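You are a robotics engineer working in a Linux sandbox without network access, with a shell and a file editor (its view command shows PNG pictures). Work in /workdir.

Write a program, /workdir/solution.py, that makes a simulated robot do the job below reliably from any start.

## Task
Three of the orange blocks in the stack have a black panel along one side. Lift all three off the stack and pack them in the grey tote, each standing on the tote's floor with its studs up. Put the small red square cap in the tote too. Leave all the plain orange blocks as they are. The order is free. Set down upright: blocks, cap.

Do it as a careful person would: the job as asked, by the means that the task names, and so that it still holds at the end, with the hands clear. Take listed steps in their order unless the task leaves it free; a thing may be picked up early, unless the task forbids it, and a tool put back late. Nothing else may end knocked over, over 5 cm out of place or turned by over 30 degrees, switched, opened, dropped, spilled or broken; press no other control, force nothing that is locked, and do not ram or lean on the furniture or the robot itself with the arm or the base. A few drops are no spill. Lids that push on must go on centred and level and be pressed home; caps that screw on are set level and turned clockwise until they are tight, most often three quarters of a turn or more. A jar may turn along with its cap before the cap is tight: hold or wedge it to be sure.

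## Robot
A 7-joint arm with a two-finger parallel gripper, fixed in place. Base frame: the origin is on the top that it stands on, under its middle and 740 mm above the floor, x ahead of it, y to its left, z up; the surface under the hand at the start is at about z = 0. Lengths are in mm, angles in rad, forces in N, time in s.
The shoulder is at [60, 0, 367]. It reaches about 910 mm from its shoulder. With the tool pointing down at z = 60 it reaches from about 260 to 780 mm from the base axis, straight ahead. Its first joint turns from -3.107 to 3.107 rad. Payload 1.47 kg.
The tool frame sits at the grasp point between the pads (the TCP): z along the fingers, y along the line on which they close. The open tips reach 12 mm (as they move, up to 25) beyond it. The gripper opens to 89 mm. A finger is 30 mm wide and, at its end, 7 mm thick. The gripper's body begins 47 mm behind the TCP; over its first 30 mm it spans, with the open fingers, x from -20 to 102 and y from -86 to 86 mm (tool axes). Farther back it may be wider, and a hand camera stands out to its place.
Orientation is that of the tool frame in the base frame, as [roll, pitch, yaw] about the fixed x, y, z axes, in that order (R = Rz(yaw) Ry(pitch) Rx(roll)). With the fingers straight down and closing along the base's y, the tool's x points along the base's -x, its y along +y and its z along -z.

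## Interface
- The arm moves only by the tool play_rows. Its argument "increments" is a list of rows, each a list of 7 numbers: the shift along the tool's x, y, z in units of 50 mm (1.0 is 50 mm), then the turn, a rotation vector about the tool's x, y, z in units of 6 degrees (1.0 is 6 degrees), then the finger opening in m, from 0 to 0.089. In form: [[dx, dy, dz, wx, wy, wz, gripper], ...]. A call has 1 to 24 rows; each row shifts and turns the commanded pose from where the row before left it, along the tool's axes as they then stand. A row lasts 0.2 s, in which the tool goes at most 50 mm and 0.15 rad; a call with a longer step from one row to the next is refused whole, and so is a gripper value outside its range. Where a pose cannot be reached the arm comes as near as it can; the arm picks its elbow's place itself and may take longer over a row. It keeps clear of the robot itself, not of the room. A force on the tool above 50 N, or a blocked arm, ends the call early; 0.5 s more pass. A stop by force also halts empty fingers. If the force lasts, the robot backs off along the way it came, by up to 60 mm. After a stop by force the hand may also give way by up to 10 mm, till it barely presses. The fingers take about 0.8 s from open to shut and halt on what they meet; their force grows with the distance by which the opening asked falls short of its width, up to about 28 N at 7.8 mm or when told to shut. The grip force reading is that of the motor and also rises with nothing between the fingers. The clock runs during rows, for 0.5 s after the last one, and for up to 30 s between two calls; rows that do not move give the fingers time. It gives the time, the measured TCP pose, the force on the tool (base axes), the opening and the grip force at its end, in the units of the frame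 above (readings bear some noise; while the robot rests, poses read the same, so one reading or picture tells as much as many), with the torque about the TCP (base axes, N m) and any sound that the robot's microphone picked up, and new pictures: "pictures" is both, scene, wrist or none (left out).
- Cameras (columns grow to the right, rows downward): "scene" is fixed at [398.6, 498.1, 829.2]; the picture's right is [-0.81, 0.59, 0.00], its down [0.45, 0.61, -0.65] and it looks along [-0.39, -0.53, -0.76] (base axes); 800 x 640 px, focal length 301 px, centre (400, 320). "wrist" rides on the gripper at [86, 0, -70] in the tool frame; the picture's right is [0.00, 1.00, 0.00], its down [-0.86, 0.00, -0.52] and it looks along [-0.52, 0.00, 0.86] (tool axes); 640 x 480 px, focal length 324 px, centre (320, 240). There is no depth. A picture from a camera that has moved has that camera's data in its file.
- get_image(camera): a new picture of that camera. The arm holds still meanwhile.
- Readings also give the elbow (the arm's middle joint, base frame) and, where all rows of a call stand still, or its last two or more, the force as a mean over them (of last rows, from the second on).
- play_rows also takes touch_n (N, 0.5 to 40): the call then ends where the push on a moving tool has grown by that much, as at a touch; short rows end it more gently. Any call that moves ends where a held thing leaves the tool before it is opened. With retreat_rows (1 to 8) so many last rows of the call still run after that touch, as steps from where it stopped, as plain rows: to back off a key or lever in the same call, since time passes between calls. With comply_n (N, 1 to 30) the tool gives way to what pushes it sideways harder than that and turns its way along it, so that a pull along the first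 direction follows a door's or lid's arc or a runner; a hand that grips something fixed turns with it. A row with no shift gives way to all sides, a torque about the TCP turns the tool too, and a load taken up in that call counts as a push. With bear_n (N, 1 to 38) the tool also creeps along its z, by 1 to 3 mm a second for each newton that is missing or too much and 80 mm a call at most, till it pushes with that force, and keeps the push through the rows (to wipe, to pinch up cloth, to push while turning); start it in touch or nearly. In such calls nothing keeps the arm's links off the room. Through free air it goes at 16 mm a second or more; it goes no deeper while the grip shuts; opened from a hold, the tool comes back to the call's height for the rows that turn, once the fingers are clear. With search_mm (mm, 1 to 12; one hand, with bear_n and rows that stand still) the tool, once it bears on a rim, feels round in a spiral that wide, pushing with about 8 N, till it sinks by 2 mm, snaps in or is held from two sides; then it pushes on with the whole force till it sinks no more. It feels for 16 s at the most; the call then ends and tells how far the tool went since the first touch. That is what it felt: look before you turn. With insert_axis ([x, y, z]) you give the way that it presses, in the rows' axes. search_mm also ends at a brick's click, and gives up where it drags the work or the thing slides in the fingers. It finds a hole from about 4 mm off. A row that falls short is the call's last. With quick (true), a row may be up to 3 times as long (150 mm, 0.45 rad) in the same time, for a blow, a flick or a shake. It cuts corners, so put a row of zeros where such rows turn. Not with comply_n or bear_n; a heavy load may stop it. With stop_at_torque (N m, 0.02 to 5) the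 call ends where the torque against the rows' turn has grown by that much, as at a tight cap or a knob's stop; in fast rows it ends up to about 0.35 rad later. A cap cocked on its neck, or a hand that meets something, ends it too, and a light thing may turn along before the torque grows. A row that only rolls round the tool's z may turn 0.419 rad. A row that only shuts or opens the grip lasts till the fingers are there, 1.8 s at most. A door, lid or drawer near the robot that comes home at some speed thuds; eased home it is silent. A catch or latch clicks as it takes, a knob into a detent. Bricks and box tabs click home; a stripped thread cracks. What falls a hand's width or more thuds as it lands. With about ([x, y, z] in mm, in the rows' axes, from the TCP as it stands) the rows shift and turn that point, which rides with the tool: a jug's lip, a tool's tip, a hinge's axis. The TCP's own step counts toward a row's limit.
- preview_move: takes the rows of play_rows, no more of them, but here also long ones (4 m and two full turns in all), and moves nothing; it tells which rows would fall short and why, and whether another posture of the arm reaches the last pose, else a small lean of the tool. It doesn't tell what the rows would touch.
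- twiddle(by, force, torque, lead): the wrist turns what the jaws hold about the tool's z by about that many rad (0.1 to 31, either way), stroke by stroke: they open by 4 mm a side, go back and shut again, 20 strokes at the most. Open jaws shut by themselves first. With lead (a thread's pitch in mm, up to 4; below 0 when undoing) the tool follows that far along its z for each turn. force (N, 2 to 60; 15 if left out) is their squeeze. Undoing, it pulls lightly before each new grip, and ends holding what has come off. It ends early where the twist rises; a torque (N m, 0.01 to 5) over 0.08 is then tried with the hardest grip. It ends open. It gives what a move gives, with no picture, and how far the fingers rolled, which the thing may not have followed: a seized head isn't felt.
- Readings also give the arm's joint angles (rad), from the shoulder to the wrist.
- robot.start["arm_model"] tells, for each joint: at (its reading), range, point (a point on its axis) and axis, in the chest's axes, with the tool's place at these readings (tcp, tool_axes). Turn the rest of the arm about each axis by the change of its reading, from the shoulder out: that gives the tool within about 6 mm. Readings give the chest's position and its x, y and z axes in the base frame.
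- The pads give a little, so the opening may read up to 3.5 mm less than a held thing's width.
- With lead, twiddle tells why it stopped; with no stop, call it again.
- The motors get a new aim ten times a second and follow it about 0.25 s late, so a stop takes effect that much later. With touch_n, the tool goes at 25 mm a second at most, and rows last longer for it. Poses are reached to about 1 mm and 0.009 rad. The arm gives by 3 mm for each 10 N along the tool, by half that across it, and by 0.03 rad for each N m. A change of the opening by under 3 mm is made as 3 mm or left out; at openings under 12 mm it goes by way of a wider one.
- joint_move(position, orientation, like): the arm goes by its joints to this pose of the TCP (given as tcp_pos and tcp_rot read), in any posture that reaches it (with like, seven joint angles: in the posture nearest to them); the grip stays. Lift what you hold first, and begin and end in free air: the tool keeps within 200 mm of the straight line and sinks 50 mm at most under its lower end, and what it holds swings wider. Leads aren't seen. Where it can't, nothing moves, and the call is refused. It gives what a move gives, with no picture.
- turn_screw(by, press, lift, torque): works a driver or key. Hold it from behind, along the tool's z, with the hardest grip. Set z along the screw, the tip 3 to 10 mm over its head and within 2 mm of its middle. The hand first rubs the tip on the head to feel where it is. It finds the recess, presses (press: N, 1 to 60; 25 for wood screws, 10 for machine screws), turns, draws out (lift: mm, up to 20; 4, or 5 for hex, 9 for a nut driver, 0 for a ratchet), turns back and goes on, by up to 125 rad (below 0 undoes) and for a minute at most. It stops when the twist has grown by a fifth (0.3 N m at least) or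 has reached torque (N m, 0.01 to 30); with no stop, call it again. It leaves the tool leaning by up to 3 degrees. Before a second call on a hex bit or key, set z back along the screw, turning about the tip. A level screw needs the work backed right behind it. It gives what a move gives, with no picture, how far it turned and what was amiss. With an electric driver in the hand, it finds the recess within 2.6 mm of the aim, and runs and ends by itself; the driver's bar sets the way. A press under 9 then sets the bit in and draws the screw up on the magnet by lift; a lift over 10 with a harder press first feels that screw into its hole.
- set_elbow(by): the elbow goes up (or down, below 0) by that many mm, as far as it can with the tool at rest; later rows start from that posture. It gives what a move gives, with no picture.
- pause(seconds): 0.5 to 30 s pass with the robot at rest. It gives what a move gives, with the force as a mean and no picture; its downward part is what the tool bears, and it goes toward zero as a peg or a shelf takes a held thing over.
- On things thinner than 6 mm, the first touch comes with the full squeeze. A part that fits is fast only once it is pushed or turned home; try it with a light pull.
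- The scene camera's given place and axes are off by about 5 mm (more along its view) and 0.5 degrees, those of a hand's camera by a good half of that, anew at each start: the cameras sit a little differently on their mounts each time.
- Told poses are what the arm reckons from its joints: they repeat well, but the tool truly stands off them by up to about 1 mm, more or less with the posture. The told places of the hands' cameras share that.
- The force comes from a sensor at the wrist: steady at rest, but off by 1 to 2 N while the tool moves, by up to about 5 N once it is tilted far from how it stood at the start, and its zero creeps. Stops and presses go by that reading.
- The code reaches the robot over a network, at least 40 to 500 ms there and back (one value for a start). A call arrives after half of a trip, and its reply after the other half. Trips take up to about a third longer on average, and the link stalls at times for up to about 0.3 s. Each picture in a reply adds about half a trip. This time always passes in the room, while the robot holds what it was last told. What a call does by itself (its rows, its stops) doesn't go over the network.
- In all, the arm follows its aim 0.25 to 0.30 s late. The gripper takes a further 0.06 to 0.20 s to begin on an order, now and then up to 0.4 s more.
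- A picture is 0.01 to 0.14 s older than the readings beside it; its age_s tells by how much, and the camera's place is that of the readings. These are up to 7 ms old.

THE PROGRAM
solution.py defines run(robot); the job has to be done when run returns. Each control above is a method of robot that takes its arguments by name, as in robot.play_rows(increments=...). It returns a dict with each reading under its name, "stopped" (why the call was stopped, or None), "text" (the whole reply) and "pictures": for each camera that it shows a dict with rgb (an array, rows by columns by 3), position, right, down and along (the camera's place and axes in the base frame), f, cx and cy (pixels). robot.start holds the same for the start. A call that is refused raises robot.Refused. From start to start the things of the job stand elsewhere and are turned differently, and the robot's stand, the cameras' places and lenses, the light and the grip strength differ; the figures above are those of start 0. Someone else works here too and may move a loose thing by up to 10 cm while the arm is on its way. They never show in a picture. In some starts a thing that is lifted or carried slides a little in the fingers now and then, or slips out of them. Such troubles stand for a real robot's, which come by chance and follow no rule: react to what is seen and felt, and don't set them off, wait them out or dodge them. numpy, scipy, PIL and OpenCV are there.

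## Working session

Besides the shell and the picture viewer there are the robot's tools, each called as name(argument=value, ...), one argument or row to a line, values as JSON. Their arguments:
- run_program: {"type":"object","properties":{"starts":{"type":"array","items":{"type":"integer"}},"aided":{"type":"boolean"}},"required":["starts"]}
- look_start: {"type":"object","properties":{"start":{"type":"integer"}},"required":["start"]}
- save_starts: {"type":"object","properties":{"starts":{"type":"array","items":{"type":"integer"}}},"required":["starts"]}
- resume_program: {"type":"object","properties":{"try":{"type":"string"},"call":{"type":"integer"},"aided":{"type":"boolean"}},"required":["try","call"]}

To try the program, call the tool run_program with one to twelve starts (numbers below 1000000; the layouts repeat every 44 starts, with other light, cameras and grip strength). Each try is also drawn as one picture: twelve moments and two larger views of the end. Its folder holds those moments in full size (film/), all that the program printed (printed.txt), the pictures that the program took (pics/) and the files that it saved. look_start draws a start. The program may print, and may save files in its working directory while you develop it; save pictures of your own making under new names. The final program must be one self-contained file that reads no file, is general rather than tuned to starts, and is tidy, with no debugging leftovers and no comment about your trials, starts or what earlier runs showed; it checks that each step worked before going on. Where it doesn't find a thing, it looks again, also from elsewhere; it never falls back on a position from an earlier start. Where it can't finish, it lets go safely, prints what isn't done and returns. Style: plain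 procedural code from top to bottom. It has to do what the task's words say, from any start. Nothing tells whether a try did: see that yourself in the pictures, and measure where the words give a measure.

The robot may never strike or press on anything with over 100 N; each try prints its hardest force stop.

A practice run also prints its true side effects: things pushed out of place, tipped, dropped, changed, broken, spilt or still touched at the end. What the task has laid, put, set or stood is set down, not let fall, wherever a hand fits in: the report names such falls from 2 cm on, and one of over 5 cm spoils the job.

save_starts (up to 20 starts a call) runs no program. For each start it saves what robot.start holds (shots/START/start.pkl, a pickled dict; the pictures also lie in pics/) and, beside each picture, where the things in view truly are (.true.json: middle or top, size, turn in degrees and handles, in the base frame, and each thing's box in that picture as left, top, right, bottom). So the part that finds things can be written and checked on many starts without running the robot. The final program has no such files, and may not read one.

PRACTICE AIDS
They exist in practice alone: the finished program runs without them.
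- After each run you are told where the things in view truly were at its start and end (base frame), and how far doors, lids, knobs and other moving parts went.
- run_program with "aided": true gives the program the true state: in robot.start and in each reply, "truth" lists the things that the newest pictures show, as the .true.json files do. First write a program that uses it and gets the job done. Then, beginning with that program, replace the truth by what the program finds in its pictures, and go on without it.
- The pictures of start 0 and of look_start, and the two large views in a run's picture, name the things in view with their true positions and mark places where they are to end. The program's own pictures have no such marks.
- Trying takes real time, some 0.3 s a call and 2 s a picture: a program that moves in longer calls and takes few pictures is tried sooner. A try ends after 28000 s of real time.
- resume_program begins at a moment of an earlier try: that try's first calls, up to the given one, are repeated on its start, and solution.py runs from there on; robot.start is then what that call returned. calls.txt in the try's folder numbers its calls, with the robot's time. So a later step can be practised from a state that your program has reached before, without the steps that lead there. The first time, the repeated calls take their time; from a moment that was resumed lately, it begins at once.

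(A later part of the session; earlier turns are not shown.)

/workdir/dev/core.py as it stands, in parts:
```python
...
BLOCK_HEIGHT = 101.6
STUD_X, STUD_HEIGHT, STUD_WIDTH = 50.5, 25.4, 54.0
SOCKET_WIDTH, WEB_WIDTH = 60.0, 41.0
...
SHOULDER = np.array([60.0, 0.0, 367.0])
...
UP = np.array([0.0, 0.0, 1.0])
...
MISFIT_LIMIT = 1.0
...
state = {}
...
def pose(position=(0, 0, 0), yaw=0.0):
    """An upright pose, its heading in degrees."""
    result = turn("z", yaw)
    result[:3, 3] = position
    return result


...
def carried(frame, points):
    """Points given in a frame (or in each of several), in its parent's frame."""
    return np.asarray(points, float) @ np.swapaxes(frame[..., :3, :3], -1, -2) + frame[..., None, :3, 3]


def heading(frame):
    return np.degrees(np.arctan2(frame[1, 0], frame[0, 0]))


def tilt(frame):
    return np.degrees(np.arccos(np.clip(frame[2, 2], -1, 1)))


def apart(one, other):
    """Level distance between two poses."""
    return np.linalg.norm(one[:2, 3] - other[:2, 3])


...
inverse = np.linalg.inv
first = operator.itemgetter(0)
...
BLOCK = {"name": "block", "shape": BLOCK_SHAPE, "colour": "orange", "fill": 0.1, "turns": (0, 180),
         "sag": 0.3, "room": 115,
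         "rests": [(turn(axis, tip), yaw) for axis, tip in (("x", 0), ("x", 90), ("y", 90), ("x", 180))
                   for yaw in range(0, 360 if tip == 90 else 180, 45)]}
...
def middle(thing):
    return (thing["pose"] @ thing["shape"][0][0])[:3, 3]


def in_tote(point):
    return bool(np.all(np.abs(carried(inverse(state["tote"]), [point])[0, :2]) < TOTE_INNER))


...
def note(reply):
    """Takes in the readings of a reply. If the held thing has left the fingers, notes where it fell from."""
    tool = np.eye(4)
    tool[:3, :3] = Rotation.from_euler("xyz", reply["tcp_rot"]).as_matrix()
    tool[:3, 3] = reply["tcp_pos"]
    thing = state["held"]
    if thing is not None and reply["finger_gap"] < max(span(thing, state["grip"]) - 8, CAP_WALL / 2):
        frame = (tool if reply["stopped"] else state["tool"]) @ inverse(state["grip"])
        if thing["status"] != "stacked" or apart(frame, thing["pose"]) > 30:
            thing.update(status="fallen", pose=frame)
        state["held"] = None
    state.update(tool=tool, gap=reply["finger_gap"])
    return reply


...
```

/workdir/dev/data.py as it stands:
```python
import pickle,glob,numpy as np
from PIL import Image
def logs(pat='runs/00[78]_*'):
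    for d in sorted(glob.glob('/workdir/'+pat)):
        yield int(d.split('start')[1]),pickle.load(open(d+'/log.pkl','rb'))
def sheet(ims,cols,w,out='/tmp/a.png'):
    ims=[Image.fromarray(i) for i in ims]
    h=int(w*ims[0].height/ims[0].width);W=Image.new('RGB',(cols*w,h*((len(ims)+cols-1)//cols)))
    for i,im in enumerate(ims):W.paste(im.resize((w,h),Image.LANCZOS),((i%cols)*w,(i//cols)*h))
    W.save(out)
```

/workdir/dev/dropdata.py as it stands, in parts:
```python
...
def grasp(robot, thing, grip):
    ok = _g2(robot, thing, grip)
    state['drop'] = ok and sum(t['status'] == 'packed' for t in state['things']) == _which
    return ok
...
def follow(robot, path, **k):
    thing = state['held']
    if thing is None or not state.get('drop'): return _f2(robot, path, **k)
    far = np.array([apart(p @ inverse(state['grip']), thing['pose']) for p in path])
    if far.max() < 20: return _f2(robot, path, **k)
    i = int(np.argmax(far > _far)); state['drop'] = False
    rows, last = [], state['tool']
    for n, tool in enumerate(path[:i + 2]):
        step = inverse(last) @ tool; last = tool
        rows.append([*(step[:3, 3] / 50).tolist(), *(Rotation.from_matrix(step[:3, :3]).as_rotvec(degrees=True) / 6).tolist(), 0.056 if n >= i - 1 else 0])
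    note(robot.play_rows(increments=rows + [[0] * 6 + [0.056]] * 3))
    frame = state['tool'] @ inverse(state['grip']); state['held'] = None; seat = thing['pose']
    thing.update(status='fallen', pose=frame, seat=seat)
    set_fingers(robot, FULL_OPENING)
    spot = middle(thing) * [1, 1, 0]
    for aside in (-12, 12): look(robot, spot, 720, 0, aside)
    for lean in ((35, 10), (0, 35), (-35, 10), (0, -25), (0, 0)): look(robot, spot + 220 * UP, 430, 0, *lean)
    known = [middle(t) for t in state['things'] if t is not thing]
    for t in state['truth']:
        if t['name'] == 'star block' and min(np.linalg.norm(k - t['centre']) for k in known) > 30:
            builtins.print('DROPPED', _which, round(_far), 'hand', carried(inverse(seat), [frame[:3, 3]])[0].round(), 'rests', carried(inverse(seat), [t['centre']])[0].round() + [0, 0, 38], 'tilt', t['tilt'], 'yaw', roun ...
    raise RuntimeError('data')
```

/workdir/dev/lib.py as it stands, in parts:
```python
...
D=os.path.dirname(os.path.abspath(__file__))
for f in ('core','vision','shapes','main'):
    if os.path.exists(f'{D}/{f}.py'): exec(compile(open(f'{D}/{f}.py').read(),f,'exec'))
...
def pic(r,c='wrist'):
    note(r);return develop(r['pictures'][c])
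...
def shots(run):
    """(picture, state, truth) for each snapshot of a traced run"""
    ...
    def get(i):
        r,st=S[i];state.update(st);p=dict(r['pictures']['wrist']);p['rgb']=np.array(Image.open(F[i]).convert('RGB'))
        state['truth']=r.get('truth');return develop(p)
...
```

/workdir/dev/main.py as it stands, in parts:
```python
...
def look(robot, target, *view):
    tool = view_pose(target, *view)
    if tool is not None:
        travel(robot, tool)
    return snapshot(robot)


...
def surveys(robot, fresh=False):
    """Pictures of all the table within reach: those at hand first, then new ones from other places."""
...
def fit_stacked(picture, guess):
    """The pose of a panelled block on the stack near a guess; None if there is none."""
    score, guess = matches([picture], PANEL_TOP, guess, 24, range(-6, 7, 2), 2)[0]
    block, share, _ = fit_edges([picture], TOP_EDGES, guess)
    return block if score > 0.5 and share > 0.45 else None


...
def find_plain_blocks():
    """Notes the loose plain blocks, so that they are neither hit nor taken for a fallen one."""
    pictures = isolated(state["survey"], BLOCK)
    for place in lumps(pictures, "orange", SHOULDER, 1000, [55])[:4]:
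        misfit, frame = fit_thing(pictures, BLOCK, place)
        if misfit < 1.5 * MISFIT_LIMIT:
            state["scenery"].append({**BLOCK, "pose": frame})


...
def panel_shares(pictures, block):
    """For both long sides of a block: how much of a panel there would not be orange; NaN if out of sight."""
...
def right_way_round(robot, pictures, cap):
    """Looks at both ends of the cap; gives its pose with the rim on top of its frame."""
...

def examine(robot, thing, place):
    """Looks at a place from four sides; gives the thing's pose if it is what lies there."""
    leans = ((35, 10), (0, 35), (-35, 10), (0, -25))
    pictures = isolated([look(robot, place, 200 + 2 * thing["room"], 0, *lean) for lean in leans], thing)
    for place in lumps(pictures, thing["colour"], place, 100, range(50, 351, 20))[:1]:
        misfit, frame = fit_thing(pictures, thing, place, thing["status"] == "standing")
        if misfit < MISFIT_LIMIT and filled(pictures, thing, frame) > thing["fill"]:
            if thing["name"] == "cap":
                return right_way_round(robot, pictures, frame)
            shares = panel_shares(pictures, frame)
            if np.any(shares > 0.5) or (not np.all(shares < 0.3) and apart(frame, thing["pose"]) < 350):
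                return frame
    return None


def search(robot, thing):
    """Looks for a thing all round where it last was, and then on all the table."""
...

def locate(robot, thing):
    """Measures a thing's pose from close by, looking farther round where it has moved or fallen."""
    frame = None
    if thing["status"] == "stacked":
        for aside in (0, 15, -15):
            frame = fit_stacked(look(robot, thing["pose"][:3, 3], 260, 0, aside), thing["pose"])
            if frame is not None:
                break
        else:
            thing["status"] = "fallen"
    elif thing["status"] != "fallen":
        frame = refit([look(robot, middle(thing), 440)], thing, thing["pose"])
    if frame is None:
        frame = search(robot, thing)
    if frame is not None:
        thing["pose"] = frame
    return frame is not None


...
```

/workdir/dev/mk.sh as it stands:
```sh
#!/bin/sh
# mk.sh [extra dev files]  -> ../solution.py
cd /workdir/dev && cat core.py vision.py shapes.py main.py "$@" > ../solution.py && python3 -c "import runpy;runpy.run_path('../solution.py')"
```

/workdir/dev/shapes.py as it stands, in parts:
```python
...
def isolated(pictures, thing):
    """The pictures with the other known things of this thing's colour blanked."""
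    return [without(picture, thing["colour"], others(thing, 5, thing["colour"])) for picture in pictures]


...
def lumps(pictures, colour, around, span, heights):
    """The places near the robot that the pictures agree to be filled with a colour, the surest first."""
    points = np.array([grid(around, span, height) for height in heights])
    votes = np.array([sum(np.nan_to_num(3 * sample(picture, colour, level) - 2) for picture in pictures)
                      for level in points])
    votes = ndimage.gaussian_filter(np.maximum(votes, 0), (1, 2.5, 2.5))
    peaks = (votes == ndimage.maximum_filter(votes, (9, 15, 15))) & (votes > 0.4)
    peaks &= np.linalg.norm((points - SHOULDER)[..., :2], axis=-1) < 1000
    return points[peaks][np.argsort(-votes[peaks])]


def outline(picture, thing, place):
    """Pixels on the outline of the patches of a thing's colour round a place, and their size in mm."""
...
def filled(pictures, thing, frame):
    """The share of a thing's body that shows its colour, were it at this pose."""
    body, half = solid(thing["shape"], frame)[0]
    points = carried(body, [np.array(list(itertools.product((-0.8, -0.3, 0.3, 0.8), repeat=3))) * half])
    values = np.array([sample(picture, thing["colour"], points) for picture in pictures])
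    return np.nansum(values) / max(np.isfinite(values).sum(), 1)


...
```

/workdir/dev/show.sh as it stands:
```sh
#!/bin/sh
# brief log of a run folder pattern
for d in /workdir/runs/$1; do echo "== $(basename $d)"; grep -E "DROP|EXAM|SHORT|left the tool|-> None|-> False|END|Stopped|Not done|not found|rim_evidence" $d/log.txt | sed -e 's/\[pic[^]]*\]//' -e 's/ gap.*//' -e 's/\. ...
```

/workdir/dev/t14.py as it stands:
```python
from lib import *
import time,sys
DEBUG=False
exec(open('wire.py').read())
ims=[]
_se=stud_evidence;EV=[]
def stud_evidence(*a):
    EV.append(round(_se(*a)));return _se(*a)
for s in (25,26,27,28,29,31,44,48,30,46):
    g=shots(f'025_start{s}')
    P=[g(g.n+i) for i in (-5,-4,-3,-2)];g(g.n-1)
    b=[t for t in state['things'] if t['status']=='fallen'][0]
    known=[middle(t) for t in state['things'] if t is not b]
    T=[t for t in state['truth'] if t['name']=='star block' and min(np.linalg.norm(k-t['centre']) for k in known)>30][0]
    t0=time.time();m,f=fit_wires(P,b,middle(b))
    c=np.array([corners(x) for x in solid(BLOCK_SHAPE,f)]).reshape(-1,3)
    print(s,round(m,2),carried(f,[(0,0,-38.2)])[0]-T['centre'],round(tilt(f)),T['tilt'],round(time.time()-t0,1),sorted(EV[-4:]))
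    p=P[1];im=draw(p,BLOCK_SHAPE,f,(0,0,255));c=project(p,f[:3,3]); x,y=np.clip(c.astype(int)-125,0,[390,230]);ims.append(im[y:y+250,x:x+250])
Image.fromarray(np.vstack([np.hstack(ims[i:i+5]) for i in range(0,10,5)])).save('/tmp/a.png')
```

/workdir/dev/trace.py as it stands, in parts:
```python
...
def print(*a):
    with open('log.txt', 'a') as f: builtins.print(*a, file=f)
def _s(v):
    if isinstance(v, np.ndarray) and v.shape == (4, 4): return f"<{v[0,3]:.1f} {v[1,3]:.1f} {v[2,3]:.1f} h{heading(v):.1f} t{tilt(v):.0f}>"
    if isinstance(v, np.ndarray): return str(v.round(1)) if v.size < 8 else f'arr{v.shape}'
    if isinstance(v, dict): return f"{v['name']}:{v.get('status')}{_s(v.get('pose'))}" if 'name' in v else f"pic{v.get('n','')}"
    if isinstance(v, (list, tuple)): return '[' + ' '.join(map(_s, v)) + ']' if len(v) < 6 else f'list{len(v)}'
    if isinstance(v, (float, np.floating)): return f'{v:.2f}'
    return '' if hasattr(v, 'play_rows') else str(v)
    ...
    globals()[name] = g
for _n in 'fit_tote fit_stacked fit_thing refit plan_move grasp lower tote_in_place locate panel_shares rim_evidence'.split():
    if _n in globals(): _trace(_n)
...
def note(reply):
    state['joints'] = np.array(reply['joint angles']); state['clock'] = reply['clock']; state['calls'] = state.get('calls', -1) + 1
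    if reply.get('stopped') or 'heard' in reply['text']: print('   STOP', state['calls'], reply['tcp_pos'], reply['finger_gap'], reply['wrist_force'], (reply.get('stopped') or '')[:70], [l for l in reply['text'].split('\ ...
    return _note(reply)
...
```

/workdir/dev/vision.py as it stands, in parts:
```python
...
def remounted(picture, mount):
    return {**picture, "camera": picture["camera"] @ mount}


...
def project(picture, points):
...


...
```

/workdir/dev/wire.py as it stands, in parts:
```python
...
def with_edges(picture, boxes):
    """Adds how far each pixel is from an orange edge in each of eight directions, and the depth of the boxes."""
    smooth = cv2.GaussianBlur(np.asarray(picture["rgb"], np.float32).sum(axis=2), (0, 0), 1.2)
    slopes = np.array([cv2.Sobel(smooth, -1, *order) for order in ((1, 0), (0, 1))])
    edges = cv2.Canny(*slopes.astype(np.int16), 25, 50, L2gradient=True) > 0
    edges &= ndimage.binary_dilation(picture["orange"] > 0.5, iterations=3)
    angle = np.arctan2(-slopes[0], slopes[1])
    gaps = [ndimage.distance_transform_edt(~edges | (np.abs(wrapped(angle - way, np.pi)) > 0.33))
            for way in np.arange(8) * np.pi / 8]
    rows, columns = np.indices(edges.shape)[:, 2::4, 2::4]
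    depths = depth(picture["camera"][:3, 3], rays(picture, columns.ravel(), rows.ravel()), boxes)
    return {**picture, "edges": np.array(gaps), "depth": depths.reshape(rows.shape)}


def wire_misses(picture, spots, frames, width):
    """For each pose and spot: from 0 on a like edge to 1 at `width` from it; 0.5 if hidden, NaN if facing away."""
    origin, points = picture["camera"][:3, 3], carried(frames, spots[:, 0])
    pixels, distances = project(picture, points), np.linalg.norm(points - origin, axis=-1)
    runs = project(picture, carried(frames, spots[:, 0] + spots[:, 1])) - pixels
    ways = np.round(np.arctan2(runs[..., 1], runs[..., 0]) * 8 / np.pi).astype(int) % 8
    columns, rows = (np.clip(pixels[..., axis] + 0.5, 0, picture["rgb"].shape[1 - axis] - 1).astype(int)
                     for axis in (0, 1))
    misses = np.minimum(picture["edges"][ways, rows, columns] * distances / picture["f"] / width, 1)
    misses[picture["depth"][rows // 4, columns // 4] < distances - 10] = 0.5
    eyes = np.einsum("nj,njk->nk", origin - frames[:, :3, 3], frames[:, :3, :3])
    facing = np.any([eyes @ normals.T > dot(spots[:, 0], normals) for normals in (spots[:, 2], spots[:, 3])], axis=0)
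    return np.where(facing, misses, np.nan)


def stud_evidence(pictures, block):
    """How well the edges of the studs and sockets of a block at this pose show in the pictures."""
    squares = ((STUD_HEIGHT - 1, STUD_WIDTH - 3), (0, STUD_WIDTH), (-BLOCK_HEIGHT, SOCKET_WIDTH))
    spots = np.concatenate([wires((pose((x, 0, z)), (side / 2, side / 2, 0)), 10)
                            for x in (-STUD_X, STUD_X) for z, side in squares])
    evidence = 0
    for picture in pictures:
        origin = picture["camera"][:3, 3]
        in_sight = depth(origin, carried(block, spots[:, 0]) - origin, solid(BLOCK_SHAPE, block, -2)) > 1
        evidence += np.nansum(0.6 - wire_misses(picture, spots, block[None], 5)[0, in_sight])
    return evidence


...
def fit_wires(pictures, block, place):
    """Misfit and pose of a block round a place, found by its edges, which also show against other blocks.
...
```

```bash
cd /workdir/dev; python3 - <<'E'
s=open('wire.py').read()
s=s.replace("squares = ((STUD_HEIGHT - 1, STUD_WIDTH - 3), (0, STUD_WIDTH), (-BLOCK_HEIGHT, SOCKET_WIDTH))","squares = ((STUD_HEIGHT, STUD_WIDTH - 7), (0, STUD_WIDTH - 1), (-BLOCK_HEIGHT, SOCKET_WIDTH))")
s=s.replace("0.5 if hidden","0.6 if hidden").replace("distances - 10] = 0.5","distances - 10] = 0.6")
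open('wire.py','w').write(s)
E
cat > t17.py <<'E'
from lib import *
import re,sys,warnings
warnings.simplefilter('ignore')
exec(open('wire.py').read())
_se=stud_evidence;EV=[]
def stud_evidence(*a):
    EV.append(round(_se(*a)));return _se(*a)
seen=set()
for d in sorted(glob.glob('/workdir/runs/'+sys.argv[1])):
    if not os.path.exists(d+'/log.txt'): continue
    for l in open(d+'/log.txt'):
        m=re.search(r'fit_thing\(\[pic(\d+) pic\d+ pic\d+ pic\d+\] block:(\w+)<(\S+) (\S+) .*> \[(.*)\] ',l)
        if not m: continue
        g=shots(os.path.basename(d));P=[g(int(m[1])+i) for i in range(4)]
        b=min((t for t in state['things'] if t['status']==m[2]),key=lambda t:np.hypot(t['pose'][0,3]-float(m[3]),t['pose'][1,3]-float(m[4])))
        place=np.array(m[5].split(']')[0].split(),float)
        T=min([t for t in state['truth'] if 'block' in t['name']],key=lambda t:np.linalg.norm(place-t['centre']),default={'centre':[0,0,0],'tilt':-1,'name':''})
        key=(d,tuple(T['centre']))
        if key in seen: continue
        seen.add(key)
        mi,f=fit_wires(P,b,place)
        print(os.path.basename(d),T['name'],place,'tote' if in_tote(place) else '',round(mi,2),carried(f,[(0,0,-38.2)])[0]-T['centre'],round(tilt(f)),T['tilt'],sorted(EV[-4:])[2:],end=' ')
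        state['scenery'].append({**BLOCK,'pose':f});print('neg',round(fit_wires(P,b,place)[0],2))
E
python3 t17.py '0[12][0-9]_*'
```

```text
Traceback (most recent call last):
  File "/workdir/dev/t17.py", line 16, in <module>
    place=np.array(m[5].split(']')[0].split(),float)
ValueError: could not convert string to float: '<339.1'
```

```bash
cd /workdir/dev; sed -i 's/(\\S+) \.\*> \\\[(\.\*)\\\] /(\\S+) [^>]*> \\[([^]]*)\\] /' t17.py; grep -n "re.search" t17.py; python3 t17.py '0[12][0-9]_*'
```

```text
12:        m=re.search(r'fit_thing\(\[pic(\d+) pic\d+ pic\d+ pic\d+\] block:(\w+)<(\S+) (\S+) [^>]*> \[([^]]*)\] ',l)
023_start15 star block [313.9 496.6  90. ] tote 0.57 [-2.39  1.95 -4.3 ] 17 0 [-7, 19] neg 0.72
023_start15 star block [319.2 488.4  90. ] tote 0.53 [ 0.29 -1.04 -1.26] 1 0 [13, 111] neg 0.72
023_start17 star block [102.  548.9  90. ] tote 0.54 [ -2.11   9.55 -10.7 ] 16 0 [-27, 41] neg 0.66
024_start20 star block [829.4 522.2 210. ]  0.21 [ 582.4   -52.64 -159.1 ] 0 0 [-22, 81] neg 0.68
024_start24 star block [817.3 257.   70. ] tote 0.43 [ 1.53  0.08 -0.01] 1 0 [0, 84] neg 0.68
025_start26 star block [366.7 414.   90. ]  0.37 [-0.42  1.79  0.25] 0 0 [-10, 88] neg 0.61
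025_start26 star block [411.2 405.5  50. ]  0.35 [0.04 0.89 0.49] 0 0 [-1, 97] neg 0.61
```

```bash
cd /workdir/dev; sed -i 's/iterations=3)/iterations=18)/' wire.py; (python3 t17.py '0[12][0-9]_*' > /tmp/o1 &  python3 t14.py > /tmp/o2; wait); cat /tmp/o1 /tmp/o2
```

```text
023_start15 star block [313.9 496.6  90. ] tote 0.34 [ 0.16 -0.24 -0.9 ] 1 0 [11, 103] neg 0.7
023_start15 star block [319.2 488.4  90. ] tote 0.36 [-0.03  0.01 -1.66] 1 0 [4, 109] neg 0.71
023_start17 star block [102.  548.9  90. ] tote 0.38 [-0.63 -2.22  0.65] 1 0 [13, 97] neg 0.71
024_start20 star block [829.4 522.2 210. ]  0.2 [ 582.14  -53.41 -157.1 ] 1 0 [-14, 70] neg 0.65
024_start24 star block [817.3 257.   70. ] tote 0.33 [ 1.77  0.07 -0.8 ] 1 0 [30, 87] neg 0.62
025_start26 star block [366.7 414.   90. ]  0.26 [-0.2   1.58  0.06] 1 0 [2, 94] neg 0.58
025_start26 star block [411.2 405.5  50. ]  0.25 [ 0.19  1.08 -0.43] 0 0 [-15, 100] neg 0.6
25 0.25 [ 0.32  1.17 -0.36] 1 0 4.8 [-62, -40, 38, 88]
26 0.28 [ 0.23  1.4  -0.55] 90 90 4.9 [-140, -111, -11, 72]
27 0.25 [-0.5  -1.59 -1.17] 90 90 4.8 [-118, -104, 21, 117]
28 0.28 [-0.83  1.98 -0.09] 62 63 4.7 [-113, -98, 30, 107]
29 0.25 [-1.09  3.46 -2.16] 1 0 5.1 [-46, -43, 20, 123]
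31 0.22 [ 0.48 -0.63 -0.5 ] 65 64 4.4 [-127, -105, 15, 105]
44 0.23 [ 1.98 -0.47 -0.87] 0 0 5.0 [-25, -21, 31, 108]
48 0.25 [ 0.26  1.31 -0.14] 1 0 4.8 [-63, -25, 11, 98]
30 0.21 [-1.07  0.84  2.47] 90 90 4.7 [-133, -107, -47, 52]
46 0.27 [ 2.05 -1.46  0.44] 90 90 4.3 [-144, -109, -2, 72]
```

```bash
cd /workdir/dev; python3 - <<'E'
m=open('main.py').read()
old=m[m.index('def examine(robot'):m.index('def locate(robot')]
new='''def make_out_block(pictures, block, place):
    """The pose of a fallen block seen round a place. A plain one seen there is noted as scenery instead."""
    misfit, frame = fit_wires(pictures, block, place)
    if misfit > 0.5:
        return None
    shares = panel_shares(pictures, frame)
    if np.all(shares < 0.3) or (apart(frame, block["pose"]) > 450 and not np.any(shares > 0.5)):
        state["scenery"].append({**BLOCK, "pose": frame})
        return None
    return frame if tilt(frame) > 3 else pose(frame[:3, 3], heading(frame))


def examine(robot, thing, place):
    """Looks at a place from four sides; gives the thing's pose if it is what lies there."""
    leans = ((35, 10), (0, 35), (-35, 10), (0, -25))
    pictures = [look(robot, place, 200 + 2 * thing["room"], 0, *lean) for lean in leans]
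    if thing["name"] == "block":
        return make_out_block(pictures, thing, place)
    pictures = isolated(pictures, thing)
    for place in lumps(pictures, thing["colour"], place, 130, range(50, 351, 20))[:1]:
        misfit, frame = fit_thing(pictures, thing, place, thing["status"] == "standing")
        if misfit < MISFIT_LIMIT and filled(pictures, thing, frame) > thing["fill"]:
            return right_way_round(robot, pictures, frame)
    return None


def search(robot, thing):
    """Looks for a thing all round where it last was, and then on all the table."""
    spot = middle(thing) * [1, 1, 0]
    nearby = [look(robot, spot, 720, 0, aside) for aside in (-12, 12)]
    for pictures, area in zip(itertools.chain([nearby], surveys(robot, fresh=True)), ((spot, 450), (SHOULDER, 1000))):
        places = lumps(isolated(pictures, thing), thing["colour"], *area, range(50, 351, 50))
        for place in sorted(places, key=lambda place: np.linalg.norm((place - spot)[:2]))[:3] + [spot + 200 * UP]:
            frame = examine(robot, thing, place)
            if frame is not None:
                return frame
    return None


'''
m=m.replace(old,new)
m=m.replace("score > 0.5 and share > 0.45","score > 0.5 and share > 0.75")
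m=m.replace('lumps(pictures, "orange", SHOULDER, 1000, [55])[:4]','lumps(pictures, "orange", SHOULDER, 1400, [55])[:4]')
open('main.py','w').write(m)
s=open('shapes.py').read()
s=s.replace('"""The places near the robot that the pictures agree to be filled with a colour, the surest first."""','"""The places within `span` that the pictures agree to be filled with a colour, the surest first."""')
s=s.replace("peaks &= np.linalg.norm((points - SHOULDER)[..., :2], axis=-1) < 1000","peaks &= np.linalg.norm((points - around)[..., :2], axis=-1) < span")
open('shapes.py','w').write(s)
c=open('core.py').read()
c=c.replace('apart(frame, thing["pose"]) > 30','apart(frame, thing["pose"]) > 80')
open('core.py','w').write(c)
for f in ('mk.sh',):
    t=open(f).read().replace('shapes.py main.py','shapes.py wire.py main.py');open(f,'w').write(t)
t=open('lib.py').read().replace("'shapes','main'","'shapes','wire','main'");open('lib.py','w').write(t)
t=open('trace.py').read().replace("fit_thing refit","fit_thing fit_wires refit");open('trace.py','w').write(t)
E
grep -n "def lumps" -A10 shapes.py vision.py | head -14
cat > t18.py <<'E'
from lib import *
import warnings;warnings.simplefilter('ignore')
_ft=fit_thing
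def fit_thing(p,t,pl,*a):
    r=_ft(p,t,pl,*a);print(' ',pl[:2].astype(int),round(r[0],2),r[1][:3,3].astype(int),round(tilt(r[1])),end=';');return r
for d in sorted(glob.glob('/workdir/runs/02[45]_*')):
    g=shots(os.path.basename(d));P=[g(i) for i in range(5)];g(9)
    state['scenery']=[s for s in state['scenery'] if 'name' not in s]
    state['survey']=[remounted(p,state['mount']) for p in P]
    print(d[-2:],end='');find_plain_blocks();print()
E
python3 t18.py
```

```text
shapes.py:29:def lumps(pictures, colour, around, span, heights):
shapes.py-30-    """The places within `span` that the pictures agree to be filled with a colour, the surest first."""
shapes.py-31-    points = np.array([grid(around, span, height) for height in heights])
shapes.py-32-    votes = np.array([sum(np.nan_to_num(3 * sample(picture, colour, level) - 2) for picture in pictures)
shapes.py-33-                      for level in points])
shapes.py-34-    votes = ndimage.gaussian_filter(np.maximum(votes, 0), (1, 2.5, 2.5))
shapes.py-35-    peaks = (votes == ndimage.maximum_filter(votes, (9, 15, 15))) & (votes > 0.4)
shapes.py-36-    peaks &= np.linalg.norm((points - around)[..., :2], axis=-1) < span
shapes.py-37-    return points[peaks][np.argsort(-votes[peaks])]
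shapes.py-38-
shapes.py-39-
18
19
20
21
22
23
24
25
26
27
28
29
30
31
44
45
46
47
48
```

```bash
cd /workdir/dev; python3 - <<'E'
from lib import *
g=shots('024_start20');P=[g(i) for i in range(5)];g(9)
print(len(state['scenery']),[s.get('name') for s in state['scenery']], len(state['things']))
state['scenery']=[s for s in state['scenery'] if 'name' not in s]
pics=isolated(P,BLOCK)
print(lumps(pics,'orange',SHOULDER,1000,[55]),lumps(pics,'orange',SHOULDER,1400,[55]))
print(g.files[:3],g.n)
E
```

```text
13 [None, None, None, None, None, None, None, None, None, None, None, None, 'block'] 3
[[ 100. -330.   55.]] [[ 920.  550.   55.]
 [ 100. -330.   55.]]
['/workdir/runs/024_start20/pics/002_wrist.png', '/workdir/runs/024_start20/pics/005_wrist.png', '/workdir/runs/024_start20/pics/007_wrist.png'] 177
```

```bash
cd /workdir/dev; sed -i 's/^from lib import \*/exec(open("lib.py").read())/' t18.py; python3 t18.py
python3 - <<'E'
s=open('/workdir/dev/dropdata.py').read()
s=s[:s.index("    note(robot.play_rows(increments=rows")]+'''    r = robot.play_rows(increments=rows + [[0] * 6 + [0.056]] * 3); state['calls'] += 1
    r = robot.play_rows(increments=[[0] * 7] * 4); r['stopped'] = 'injected'
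    note(r)
    print('   DROP', _which, _s(state['tool'] @ inverse(state['grip'])), state['gap'])
    return False
'''
s=s.replace("state['drop'] = ok and sum(","state['drop'] = ok and not state.get('dropped') and sum(").replace("state['drop'] = False\n","state['drop'] = False; state['dropped'] = True\n")
open('/workdir/dev/dropnear.py','w').write(s)
E
./mk.sh trace.py dropnear.py
```

```text
18  [870 540] 0.49 [890 570 101] 0;  [  50 -320] 0.63 [   9 -294   50] 90;
19  [890 560] 0.65 [890 501  50] 90;  [  50 -300] 0.46 [   8 -370  103] 5;  [  520 -1010] 0.27 [ 518 -954   64] 174;
20  [920 550] 0.65 [974 543  50] 90;  [ 100 -330] 0.9 [  57 -296   50] 90;
21  [750 560] 0.45 [791 499  50] 90;  [ -80 -360] 0.12 [ -86 -375  101] 0;  [  420 -1010] 0.16 [ 449 -991  101] 0;  [  370 -1140] inf [  370 -1140    55] 0;
22  [ 190 -260] 0.27 [ 202 -326  101] 0;  [210 970] 0.32 [209 911  50] 90;  [1090 -100] inf [1090 -100   55] 0;  [1040 -480] inf [1040 -480   55] 0;
23  [ 190 -250] 1.04 [ 156 -333   50] 90;  [210 970] 0.8 [211 906  58] 90;  [1090 -110] inf [1090 -110   55] 0;  [1040 -480] inf [1040 -480   55] 0;
24  [900 550] 0.61 [891 498  50] 90;  [  50 -310] 0.45 [   8 -371  101] 5;  [  520 -1010] 0.24 [ 521 -966   56] 175;
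25  [  50 -310] 0.93 [  51 -400   50] 90;  [840 520] 0.57 [889 496  50] 90;  [  510 -1010] 0.77 [  512 -1061   101] 0;  [  730 -1060] inf [  730 -1060    55] 0;
26  [910 580] 0.5 [978 594  50] 90;  [  80 -290] 0.77 [  57 -245   50] 90;
27  [900 560] 0.4 [895 494  50] 90;  [  50 -310] 0.22 [  12 -372  101] 0;  [  520 -1020] 0.21 [  548 -1001   101] 0;
28  [900 570] 0.33 [932 623 101] 0;  [  70 -290] 0.39 [  54 -247   50] 90;
29  [910 580] 0.49 [935 624 101] 0;  [  80 -290] 0.41 [  56 -245   50] 90;
30  [900 550] 0.61 [889 494  56] 90;  [  40 -300] 0.25 [  10 -367  101] 0;  [  510 -1000] 0.25 [ 511 -990   43] 164;  [-570  820] 1.35 [-175  601  459] 74;
31  [910 570] 0.45 [938 621 101] 0;  [  80 -290] 0.54 [  58 -248   50] 90;
44  [ 920 -140] 0.34 [ 914 -208   50] 90;
45  [890 550] 0.71 [891 491  56] 90;  [  50 -300] 0.64 [   8 -374  107] 8;  [  510 -1010] 0.44 [  507 -1023    51] 164;
46  [750 550] 1.21 [794 499  50] 90;  [ -80 -360] 0.23 [ -79 -377   25] 180;  [  420 -1010] 0.18 [ 445 -993  101] 0;  [  380 -1140] inf [  380 -1140    55] 0;
47  [750 550] 0.81 [792 496  50] 90;  [ -80 -350] 0.24 [ -86 -372  101] 0;  [  410 -1010] 0.18 [  441 -1019   101] 0;  [  380 -1140] inf [  380 -1140    55] 0;
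48  [720 300] 0.91 [743 248  50] 90;  [-160 -650] 0.34 [-135 -619  101] 0;
```

run_program(
  starts=[25,27,28,29,30,31],
  aided=true,
)

```text
start 25: the program ran to its end; ended at 246 s after 114 calls; force stops 0; side effects: none; picture: runs/026_start25/film.png
truly, at the start (base frame, mm): star block middle [807.0, -333.0, 222.0], turned 87.0 degrees; crate top [664.0, 161.0, 4.0], turned -49.0 degrees; star block middle [602.0, -323.0, 222.0], turned 87.0 degrees; star block middle [598.0, -426.0, 222.0], turned 87.0 degrees; cap marker middle [280.0, -390.0, 47.0], turned -38.0 degrees; block middle [593.0, -529.0, 222.0], turned 87.0 degrees; block middle [603.0, -323.0, 121.0], turned 87.0 degrees; block middle [598.0, -426.0, 121.0], turned 87.0 degrees
truly, at the end (base frame, mm): star block middle [672.0, 252.0, 68.0], turned -139.0 degrees; crate top [664.0, 161.0, 4.0], turned -49.0 degrees; star block middle [746.0, 84.0, 68.0], turned 131.0 degrees; star block middle [576.0, 168.0, 68.0], turned -139.0 degrees; cap marker middle [542.0, 205.0, 153.0], turned 41.0 degrees; grey tote middle [664.0, 161.0, 90.0], turned -49.0 degrees

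start 27: the program ran to its end; ended at 276 s after 107 calls; force stops 0; side effects: none; picture: runs/026_start27/film.png
truly, at the start (base frame, mm): star block middle [806.0, -333.0, 222.0], turned 87.0 degrees; crate top [541.0, 91.0, 4.0], turned 62.0 degrees; star block middle [602.0, -323.0, 222.0], turned 87.0 degrees; star block middle [597.0, -426.0, 222.0], turned 87.0 degrees; cap marker middle [297.0, -331.0, 47.0], turned 30.0 degrees; block middle [593.0, -529.0, 222.0], turned 87.0 degrees; block middle [602.0, -323.0, 121.0], turned 87.0 degrees; block middle [597.0, -427.0, 121.0], turned 87.0 degrees; block middle [587.0, -632.0, 222.0], turned 87.0 degrees
truly, at the end (base frame, mm): star block middle [456.0, 65.0, 68.0], turned -28.0 degrees; crate top [541.0, 91.0, 4.0], turned 62.0 degrees; star block middle [586.0, 194.0, 68.0], turned -118.0 degrees; star block middle [568.0, 7.0, 68.0], turned -28.0 degrees; cap marker middle [592.0, 51.0, 153.0], turned 152.0 degrees; grey tote middle [541.0, 91.0, 90.0], turned 62.0 degrees

start 28: the program ran to its end; ended at 474 s after 220 calls; force stops 0; side effects: star blockb2 tipped; star blockb2 was dropped, not set down; star block was let fall 21 cm into its place; picture: runs/026_start28/film.png
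truly, at the start (base frame, mm): star block middle [144.0, 583.0, 222.0], turned -93.0 degrees; crate top [385.0, 150.0, 4.0], turned 148.0 degrees; star block middle [348.0, 573.0, 222.0], turned -93.0 degrees; star block middle [353.0, 676.0, 222.0], turned -93.0 degrees; cap marker middle [605.0, 521.0, 47.0], turned -91.0 degrees; block middle [143.0, 583.0, 121.0], turned -93.0 degrees; block middle [147.0, 686.0, 222.0], turned -93.0 degrees; block middle [348.0, 573.0, 121.0], turned -93.0 degrees
truly, at the end (base frame, mm): star block middle [470.0, 171.0, 68.0], turned 58.0 degrees; crate top [385.0, 150.0, 4.0], turned 148.0 degrees; star block middle [351.0, 426.0, 64.0], turned 79.0 degrees; star block middle [287.0, 203.0, 68.0], turned -32.0 degrees; cap marker middle [313.0, 246.0, 153.0], turned 57.0 degrees; grey tote middle [385.0, 150.0, 90.0], turned 148.0 degrees

start 29: the program ran to its end; ended at 1142 s after 561 calls; force stops 0; side effects: none; picture: runs/026_start29/film.png
truly, at the start (base frame, mm): star block middle [144.0, 583.0, 222.0], turned -93.0 degrees; crate top [495.0, -10.0, 4.0], turned -59.0 degrees; star block middle [348.0, 573.0, 222.0], turned -93.0 degrees; star block middle [353.0, 676.0, 222.0], turned -93.0 degrees; cap marker middle [696.0, 330.0, 47.0], turned -125.0 degrees; block middle [147.0, 686.0, 222.0], turned -93.0 degrees; block middle [143.0, 583.0, 121.0], turned -93.0 degrees; block middle [152.0, 789.0, 222.0], turned -93.0 degrees; block middle [348.0, 573.0, 121.0], turned -93.0 degrees; block middle [357.0, 779.0, 222.0], turned -93.0 degrees; block middle [158.0, 892.0, 222.0], turned -93.0 degrees
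truly, at the end (base frame, mm): star block middle [474.0, -94.0, 68.0], turned -149.0 degrees; star block middle [582.0, -29.0, 68.0], turned 31.0 degrees; star block middle [445.0, 93.0, 68.0], turned -57.0 degrees; cap marker middle [488.0, 119.0, 153.0], turned 31.0 degrees; height gauge arm middle [118.0, -900.0, 341.0], slid to 0.0 (shut 0.0, open 275.0)
truly, parts that move: height gauge arm slides from 0 (shut) to 275 (open) mm: 0 at the start, 0 to 0 on the way, 0 at the end

start 30: the program ran to its end; ended at 249 s after 117 calls; force stops 0; side effects: none; picture: runs/026_start30/film.png
truly, at the start (base frame, mm): star block middle [807.0, -333.0, 222.0], turned 87.0 degrees; crate top [626.0, 148.0, 4.0], turned 28.0 degrees; star block middle [602.0, -323.0, 222.0], turned 87.0 degrees; star block middle [598.0, -426.0, 222.0], turned 87.0 degrees; cap marker middle [282.0, -23.0, 47.0], turned 107.0 degrees; grey tote middle [626.0, 148.0, 90.0], turned 28.0 degrees
truly, at the end (base frame, mm): star block middle [710.0, 123.0, 68.0], turned 119.0 degrees; crate top [626.0, 148.0, 4.0], turned 28.0 degrees; star block middle [525.0, 107.0, 68.0], turned -152.0 degrees; star block middle [651.0, 233.0, 68.0], turned 118.0 degrees; cap marker middle [605.0, 212.0, 153.0], turned -152.0 degrees; grey tote middle [626.0, 148.0, 90.0], turned 28.0 degrees

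start 31: the program ran to its end; ended at 250 s after 107 calls; force stops 0; side effects: none; picture: runs/026_start31/film.png
truly, at the start (base frame, mm): star block middle [144.0, 583.0, 222.0], turned -93.0 degrees; star block middle [348.0, 573.0, 222.0], turned -93.0 degrees; star block middle [353.0, 676.0, 222.0], turned -93.0 degrees; cap marker middle [758.0, 266.0, 47.0], turned -179.0 degrees; block middle [143.0, 583.0, 121.0], turned -93.0 degrees; block middle [348.0, 573.0, 121.0], turned -93.0 degrees; block middle [147.0, 686.0, 222.0], turned -93.0 degrees
truly, at the end (base frame, mm): star block middle [586.0, -53.0, 68.0], turned -48.0 degrees; crate top [498.0, -49.0, 4.0], turned -138.0 degrees; star block middle [503.0, 37.0, 68.0], turned 132.0 degrees; star block middle [409.0, -119.0, 68.0], turned 43.0 degrees; cap marker middle [443.0, -156.0, 153.0], turned -48.0 degrees; grey tote middle [498.0, -49.0, 90.0], turned -138.0 degrees
```

```bash
cd /workdir; dev/show.sh '026*' 130 | uniq
```

```text
== 026_start25
   DROP 2 <603 -308 329 h-2 t0> 0
   EXAM block [ 493 -378  250. ] got [ 591 -381.   246] 0 true ([593, -382, 248], 0)
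END ['block:packed<576 167 105 h-48 t0> x2', 'block:packed<745 84 105 h41 t0> x1', 'block:packed<671 249 105 h131 t0> x1', 'cap:pa
== 026_start27
   DROP 0 <771 -317 432 h-3 t0> 0
END ['block:packed<567 6 105 h-118 t0> x1', 'block:packed<587 193 105 h151 t0> x1', 'block:packed<456 65 105 h-118 t0> x2', 'cap:p
== 026_start28
   DROP 0 <391 491 329 h177 t0> 0
   EXAM block [341 421  50. ] got [351 427  64] 180 true ([351, 426, 64], 180)
93 c49 plan_move(block:fallen<351 427 26 h169 t180>) -> None
   EXAM block [351 427  50. ] got [351 427  63] 179 true ([351, 426, 64], 180)
128 c67 plan_move(block:fallen<350 427 25 h168 t179>) -> None
   EXAM block [381 417  50. ] got [351 427  63] 180 true ([351, 426, 64], 180)
164 c86 plan_move(block:fallen<351 427 25 h169 t180>) -> None
   EXAM block [351 427  50. ] got [350 427  64] 180 true ([351, 426, 64], 180)
201 c105 plan_move(block:fallen<350 427 26 h168 t180>) -> None
   EXAM block [361.  427  50. ] got [350 427  63] 179 true ([351, 426, 64], 180)
238 c124 plan_move(block:fallen<350 427 25 h168 t179>) -> None
   EXAM block [350 427  50. ] got [351 427  63] 180 true ([351, 426, 64], 180)
275 c143 plan_move(block:fallen<351 426 25 h169 t180>) -> None
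   EXAM block [351 427  50. ] got [350 427  63] 179 true ([351, 426, 64], 180)
313 c162 plan_move(block:fallen<350 427 25 h168 t179>) -> None
Not done: 1 of the panelled blocks not standing in the tote.
END ['block:packed<286 203 105 h-122 t0> x1', 'block:fallen<350 427 25 h168 t179> x8', 'block:packed<469 170 105 h-32 t0> x1', 'ca
== 026_start29
   STOP 64 [402, 676, 357] 0 [0, 0, 0] stopped in row 6: the held thing left the tool; the commanded pose is  []
   SHORT 64 <402 676 357 h87 t155> goal <402 676 357 h87 t155> [ 1.025  0.787  0.051  0.956  0.185  1.018 -0.536]
   DROP 2 <352 562 329 h177 t0> 0
   EXAM block [442 612 250. ] got [357 615 245] 0 true ([357, 612, 248], 0)
279 c123 refit( cap:packed<488 119 199 h31 t0> <488 119 199 h31 t0>) -> None
   EXAM cap [488 119.  152] got None False true ([489, 117, 153], 0)
   EXAM cap [488 119.  150. ] got None False true ([489, 117, 153], 0)
   EXAM cap [488 119.  200. ] got None False true ([489, 117, 153], 0)
384 c186 rim_evidence( <489 119 201 h31 t3>) -> 0.34
384 c186 rim_evidence( <494 118 107 h31 t177>) -> 0.00
   EXAM cap [480. 130. 100.] got [492.  119 154] 3 true ([489, 117, 153], 0)
424 c202 refit( cap:packed<488 118 199 h-58 t0> <488 118 199 h-58 t0>) -> None
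   EXAM cap [488 118 152] got None False true ([486, 120, 153], 0)
   EXAM cap [488 128 150. ] got None False true ([486, 120, 153], 0)
   EXAM cap [488 118 200. ] got None False true ([486, 120, 153], 0)
   EXAM cap [480. 130. 100.] got None False true ([486, 120, 153], 0)
   EXAM cap [488 118 200. ] got None False true ([486, 120, 153], 0)
557 c285 locate( cap:fallen<488 118 199 h-58 t0>) -> False
   EXAM cap [488 118 150. ] got None False true ([486, 120, 153], 0)
   EXAM cap [488 118 200. ] got None False true ([486, 120, 153], 0)
668 c345 rim_evidence(list6 <512 81 157 h31 t87>) -> 0.05
668 c345 rim_evidence(list6 <462 161 152 h31 t93>) -> -0.02
   EXAM cap [480. 130. 100.] got [487 121 154] 87 true ([486, 120, 153], 0)
771 c388 rim_evidence(list6 <423 299 43 h62 t90>) -> -0.12
771 c388 rim_evidence(list6 <340 342 43 h62 t90>) -> 0.04
   EXAM cap [380. 319.  50.] got [382 321.   43. ] 90 true ([382, 318, 43], 90)
794 c395 grasp( cap:fallen<340 342 43 h62 t90> <39 1 -8 h90 t132>) -> False
862 c424 rim_evidence(list6 <386 348 43 h59 t90>) -> -0.14
862 c424 rim_evidence(list6 <305 396 43 h59 t90>) -> 0.10
   EXAM cap [352 371.   50. ] got [345 372  43. ] 90 true ([346, 370, 43], 90)
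951 c459 rim_evidence( <349 342 94 h9 t0>) -> 0.52
951 c459 rim_evidence( <349 342 0 h9 t180>) -> 0.00
   EXAM cap [350 340  50. ] got [349 342  47. ] 0 true ([350, 340, 47], 0)
1008 c477 refit( cap:packed<489 118 199 h-148 t0> <489 118 199 h-148 t0>) -> None
   EXAM cap [489 118.  152] got None False true ([488, 119, 153], 0)
   EXAM cap [489 118.  150. ] got None False true ([488, 119, 153], 0)
   EXAM cap [489 118.  200. ] got None False true ([488, 119, 153], 0)
   EXAM cap [480. 130. 100.] got None False true ([488, 119, 153], 0)
   EXAM cap [489 118.  200. ] got None False true ([488, 119, 153], 0)
1138 c559 locate( cap:fallen<489 118 199 h-148 t0>) -> False
Not done: the cap is not standing in the tote.
END ['block:packed<445 91 105 h-148 t0> x3', 'block:packed<580 -29 105 h-58 t0> x1', 'block:packed<475 -92 105 h121 t0> x1', 'cap:
== 026_start30
   DROP 2 <601 -308 329 h-3 t0> 0
   EXAM block [ 491 -368  250. ] got [ 566 -345  248] 0 true ([570, -347, 248], 0)
END ['block:packed<650 232 105 h27 t0> x2', 'block:packed<522 104 105 h117 t0> x1', 'block:packed<708 123 105 h27 t0> x1', 'cap:pa
== 026_start31
   DROP 0 <346 502 330 h177 t0> 0
END ['block:packed<410 -117 105 h-47 t0> x1', 'block:packed<502 37 105 h42 t0> x2', 'block:packed<587 -54 105 h-137 t0> x1', 'cap:
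```

```bash
cd /workdir/dev; grep -E "c12[0-9]|c13[0-9]" ../runs/026_start29/log.txt | cut -c1-200; cat > t19.py <<'E'
exec(open("lib.py").read())
import re
l=[l for l in open('/workdir/runs/026_start29/log.txt') if 'c123 refit' in l][0];n=int(re.search(r'pic(\d+)',l)[1])
g=shots('026_start29');ims=[[],[]]
for i in range(4):
    p=g(n+i);cap=state['things'][-1];c=project(p,middle(cap)); x,y=np.clip(c.astype(int)-110,0,[420,260])
    q=isolated([p],cap)[0];im=p['rgb'].copy();o,_=outline(q,cap,middle(cap));im[o[:,1],o[:,0]]=(0,255,0)
    ims[0].append(im[y:y+220,x:x+220]);ims[1].append(np.repeat((np.nan_to_num(q['red'],nan=.3)*255).astype(np.uint8)[y:y+220,x:x+220,None],3,2))
Image.fromarray(np.vstack([np.hstack(r) for r in ims])).resize((1320,660),Image.LANCZOS).save('/tmp/a.png')
print([ (s['colour'],s['pose'][:3,3],s['shape'][0][1]) for s in state['scenery'] if s['colour']=='red'])
E
python3 t19.py
```

```text
279 c123 fit_tote([pic29] <495.6 -8.4 180.0 h121.4 t0>) -> [<495.6 -8.2 180.0 h121.4 t0> 1.00 <0.0 -0.0 0.0 h-0.0 t0>] gap 88.8 [0.1s]
279 c123 refit([pic29] block:packed<445.8 91.8 105.6 h-148.6 t0> <445.8 91.8 105.6 h-148.6 t0>) -> <445.6 92.0 105.6 h-148.7 t0> gap 88.8 [0.0s]
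279 c123 refit([pic29] block:packed<580.8 -29.2 105.6 h-58.6 t0> <580.8 -29.2 105.6 h-58.6 t0>) -> <581.2 -28.3 105.6 h-58.7 t0> gap 88.8 [0.0s]
279 c123 refit([pic29] block:packed<475.6 -92.6 105.6 h121.4 t0> <475.6 -92.6 105.6 h121.4 t0>) -> <471.2 -95.0 105.6 h122.1 t0> gap 88.8 [0.0s]
279 c123 refit([pic29] cap:packed<488.7 119.0 199.6 h31.4 t0> <488.7 119.0 199.6 h31.4 t0>) -> None gap 88.8 [0.0s]
297 c135 fit_thing([pic30 pic31 pic32 pic33] cap:packed<488.7 119.0 199.6 h31.4 t0> [488.7 139.  150. ] False) -> [1.34 <516.6 78.8 159.3 h31.6 t88>] gap 88.8 [0.2s]
840 c416 fit_thing([pic119 pic120 pic121 pic122] cap:fallen<340.5 342.8 43.0 h62.3 t90> [342.1 371.   50. ] False) -> [0.20 <386.2 348.4 43.0 h59.2 t90>] gap 88.8 [0.2s]
916 c440 fit_tote([pic125] <495.6 -8.2 180.0 h121.4 t0>) -> [<495.4 -8.2 180.0 h121.4 t0> 1.00 <-0.0 -0.0 0.0 h-0.0 t0>] gap 88.8 [0.1s]
916 c440 refit([pic125] block:packed<445.8 91.8 105.6 h-148.6 t0> <445.8 91.8 105.6 h-148.6 t0>) -> <444.5 95.3 105.6 h-147.3 t0> gap 88.8 [0.0s]
916 c440 refit([pic125] block:packed<580.8 -29.2 105.6 h-58.6 t0> <580.8 -29.2 105.6 h-58.6 t0>) -> <581.0 -28.2 105.6 h-58.7 t0> gap 88.8 [0.0s]
916 c440 refit([pic125] block:packed<475.6 -92.6 105.6 h121.4 t0> <475.6 -92.6 105.6 h121.4 t0>) -> <471.5 -95.0 105.6 h121.5 t0> gap 88.8 [0.0s]
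951 c459 fit_thing([pic128 pic129 pic130 pic131] cap:fallen<350.3 340.2 94.0 h100.0 t0> [350.3 340.2  50. ] False) -> [0.19 <349.3 342.2 94.0 h9.8 t0>] gap 88.8 [0.2s]
951 c459 rim_evidence([pic128 pic129 pic130 pic131] <349.3 342.2 94.0 h9.8 t0>) -> 0.52 gap 88.8 [0.0s]
951 c459 rim_evidence([pic128 pic129 pic130 pic131] <349.3 342.2 0.0 h9.8 t180>) -> 0.00 gap 88.8 [0.0s]
990 c469 tote_in_place(pic132) -> True gap 7.9 [0.0s]
990 c469 refit([pic132] cap:fallen<349.3 342.2 94.0 h9.8 t0> <488.4 118.5 309.5 h-148.2 t0> [2]) -> <488.4 118.5 305.9 h-148.2 t0> gap 7.9 [0.0s]
1008 c477 fit_tote([pic133] <495.4 -8.2 180.0 h121.4 t0>) -> [<495.6 -8.5 180.0 h121.4 t0> 1.00 <0.0 -0.0 0.0 h-0.0 t0>] gap 88.8 [0.1s]
1008 c477 refit([pic133] block:packed<445.8 91.8 105.6 h-148.6 t0> <445.8 91.8 105.6 h-148.6 t0>) -> <444.1 94.8 105.6 h-147.4 t0> gap 88.8 [0.0s]
1008 c477 refit([pic133] block:packed<580.8 -29.2 105.6 h-58.6 t0> <580.8 -29.2 105.6 h-58.6 t0>) -> <581.2 -28.8 105.6 h-58.7 t0> gap 88.8 [0.0s]
1008 c477 refit([pic133] block:packed<475.6 -92.6 105.6 h121.4 t0> <475.6 -92.6 105.6 h121.4 t0>) -> <470.7 -95.8 105.6 h122.6 t0> gap 88.8 [0.0s]
1008 c477 refit([pic133] cap:packed<489.6 118.0 199.6 h-148.6 t0> <489.6 118.0 199.6 h-148.6 t0>) -> None gap 88.8 [0.0s]
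1025 c489 fit_thing([pic134 pic135 pic136 pic137] cap:packed<489.6 118.0 199.6 h-148.6 t0> [489.6 138.  150. ] False) -> [1.25 <515.0 80.1 158.8 h30.8 t88>] gap 88.8 [0.2s]
[('red', array([0., 0., 0.]), (np.float64(137.5), np.float64(86.7), 30)), ('red', array([ 715., -410.,    0.]), (np.float64(254.99996948242188), np.float64(99.99998474121094), 425))]
```

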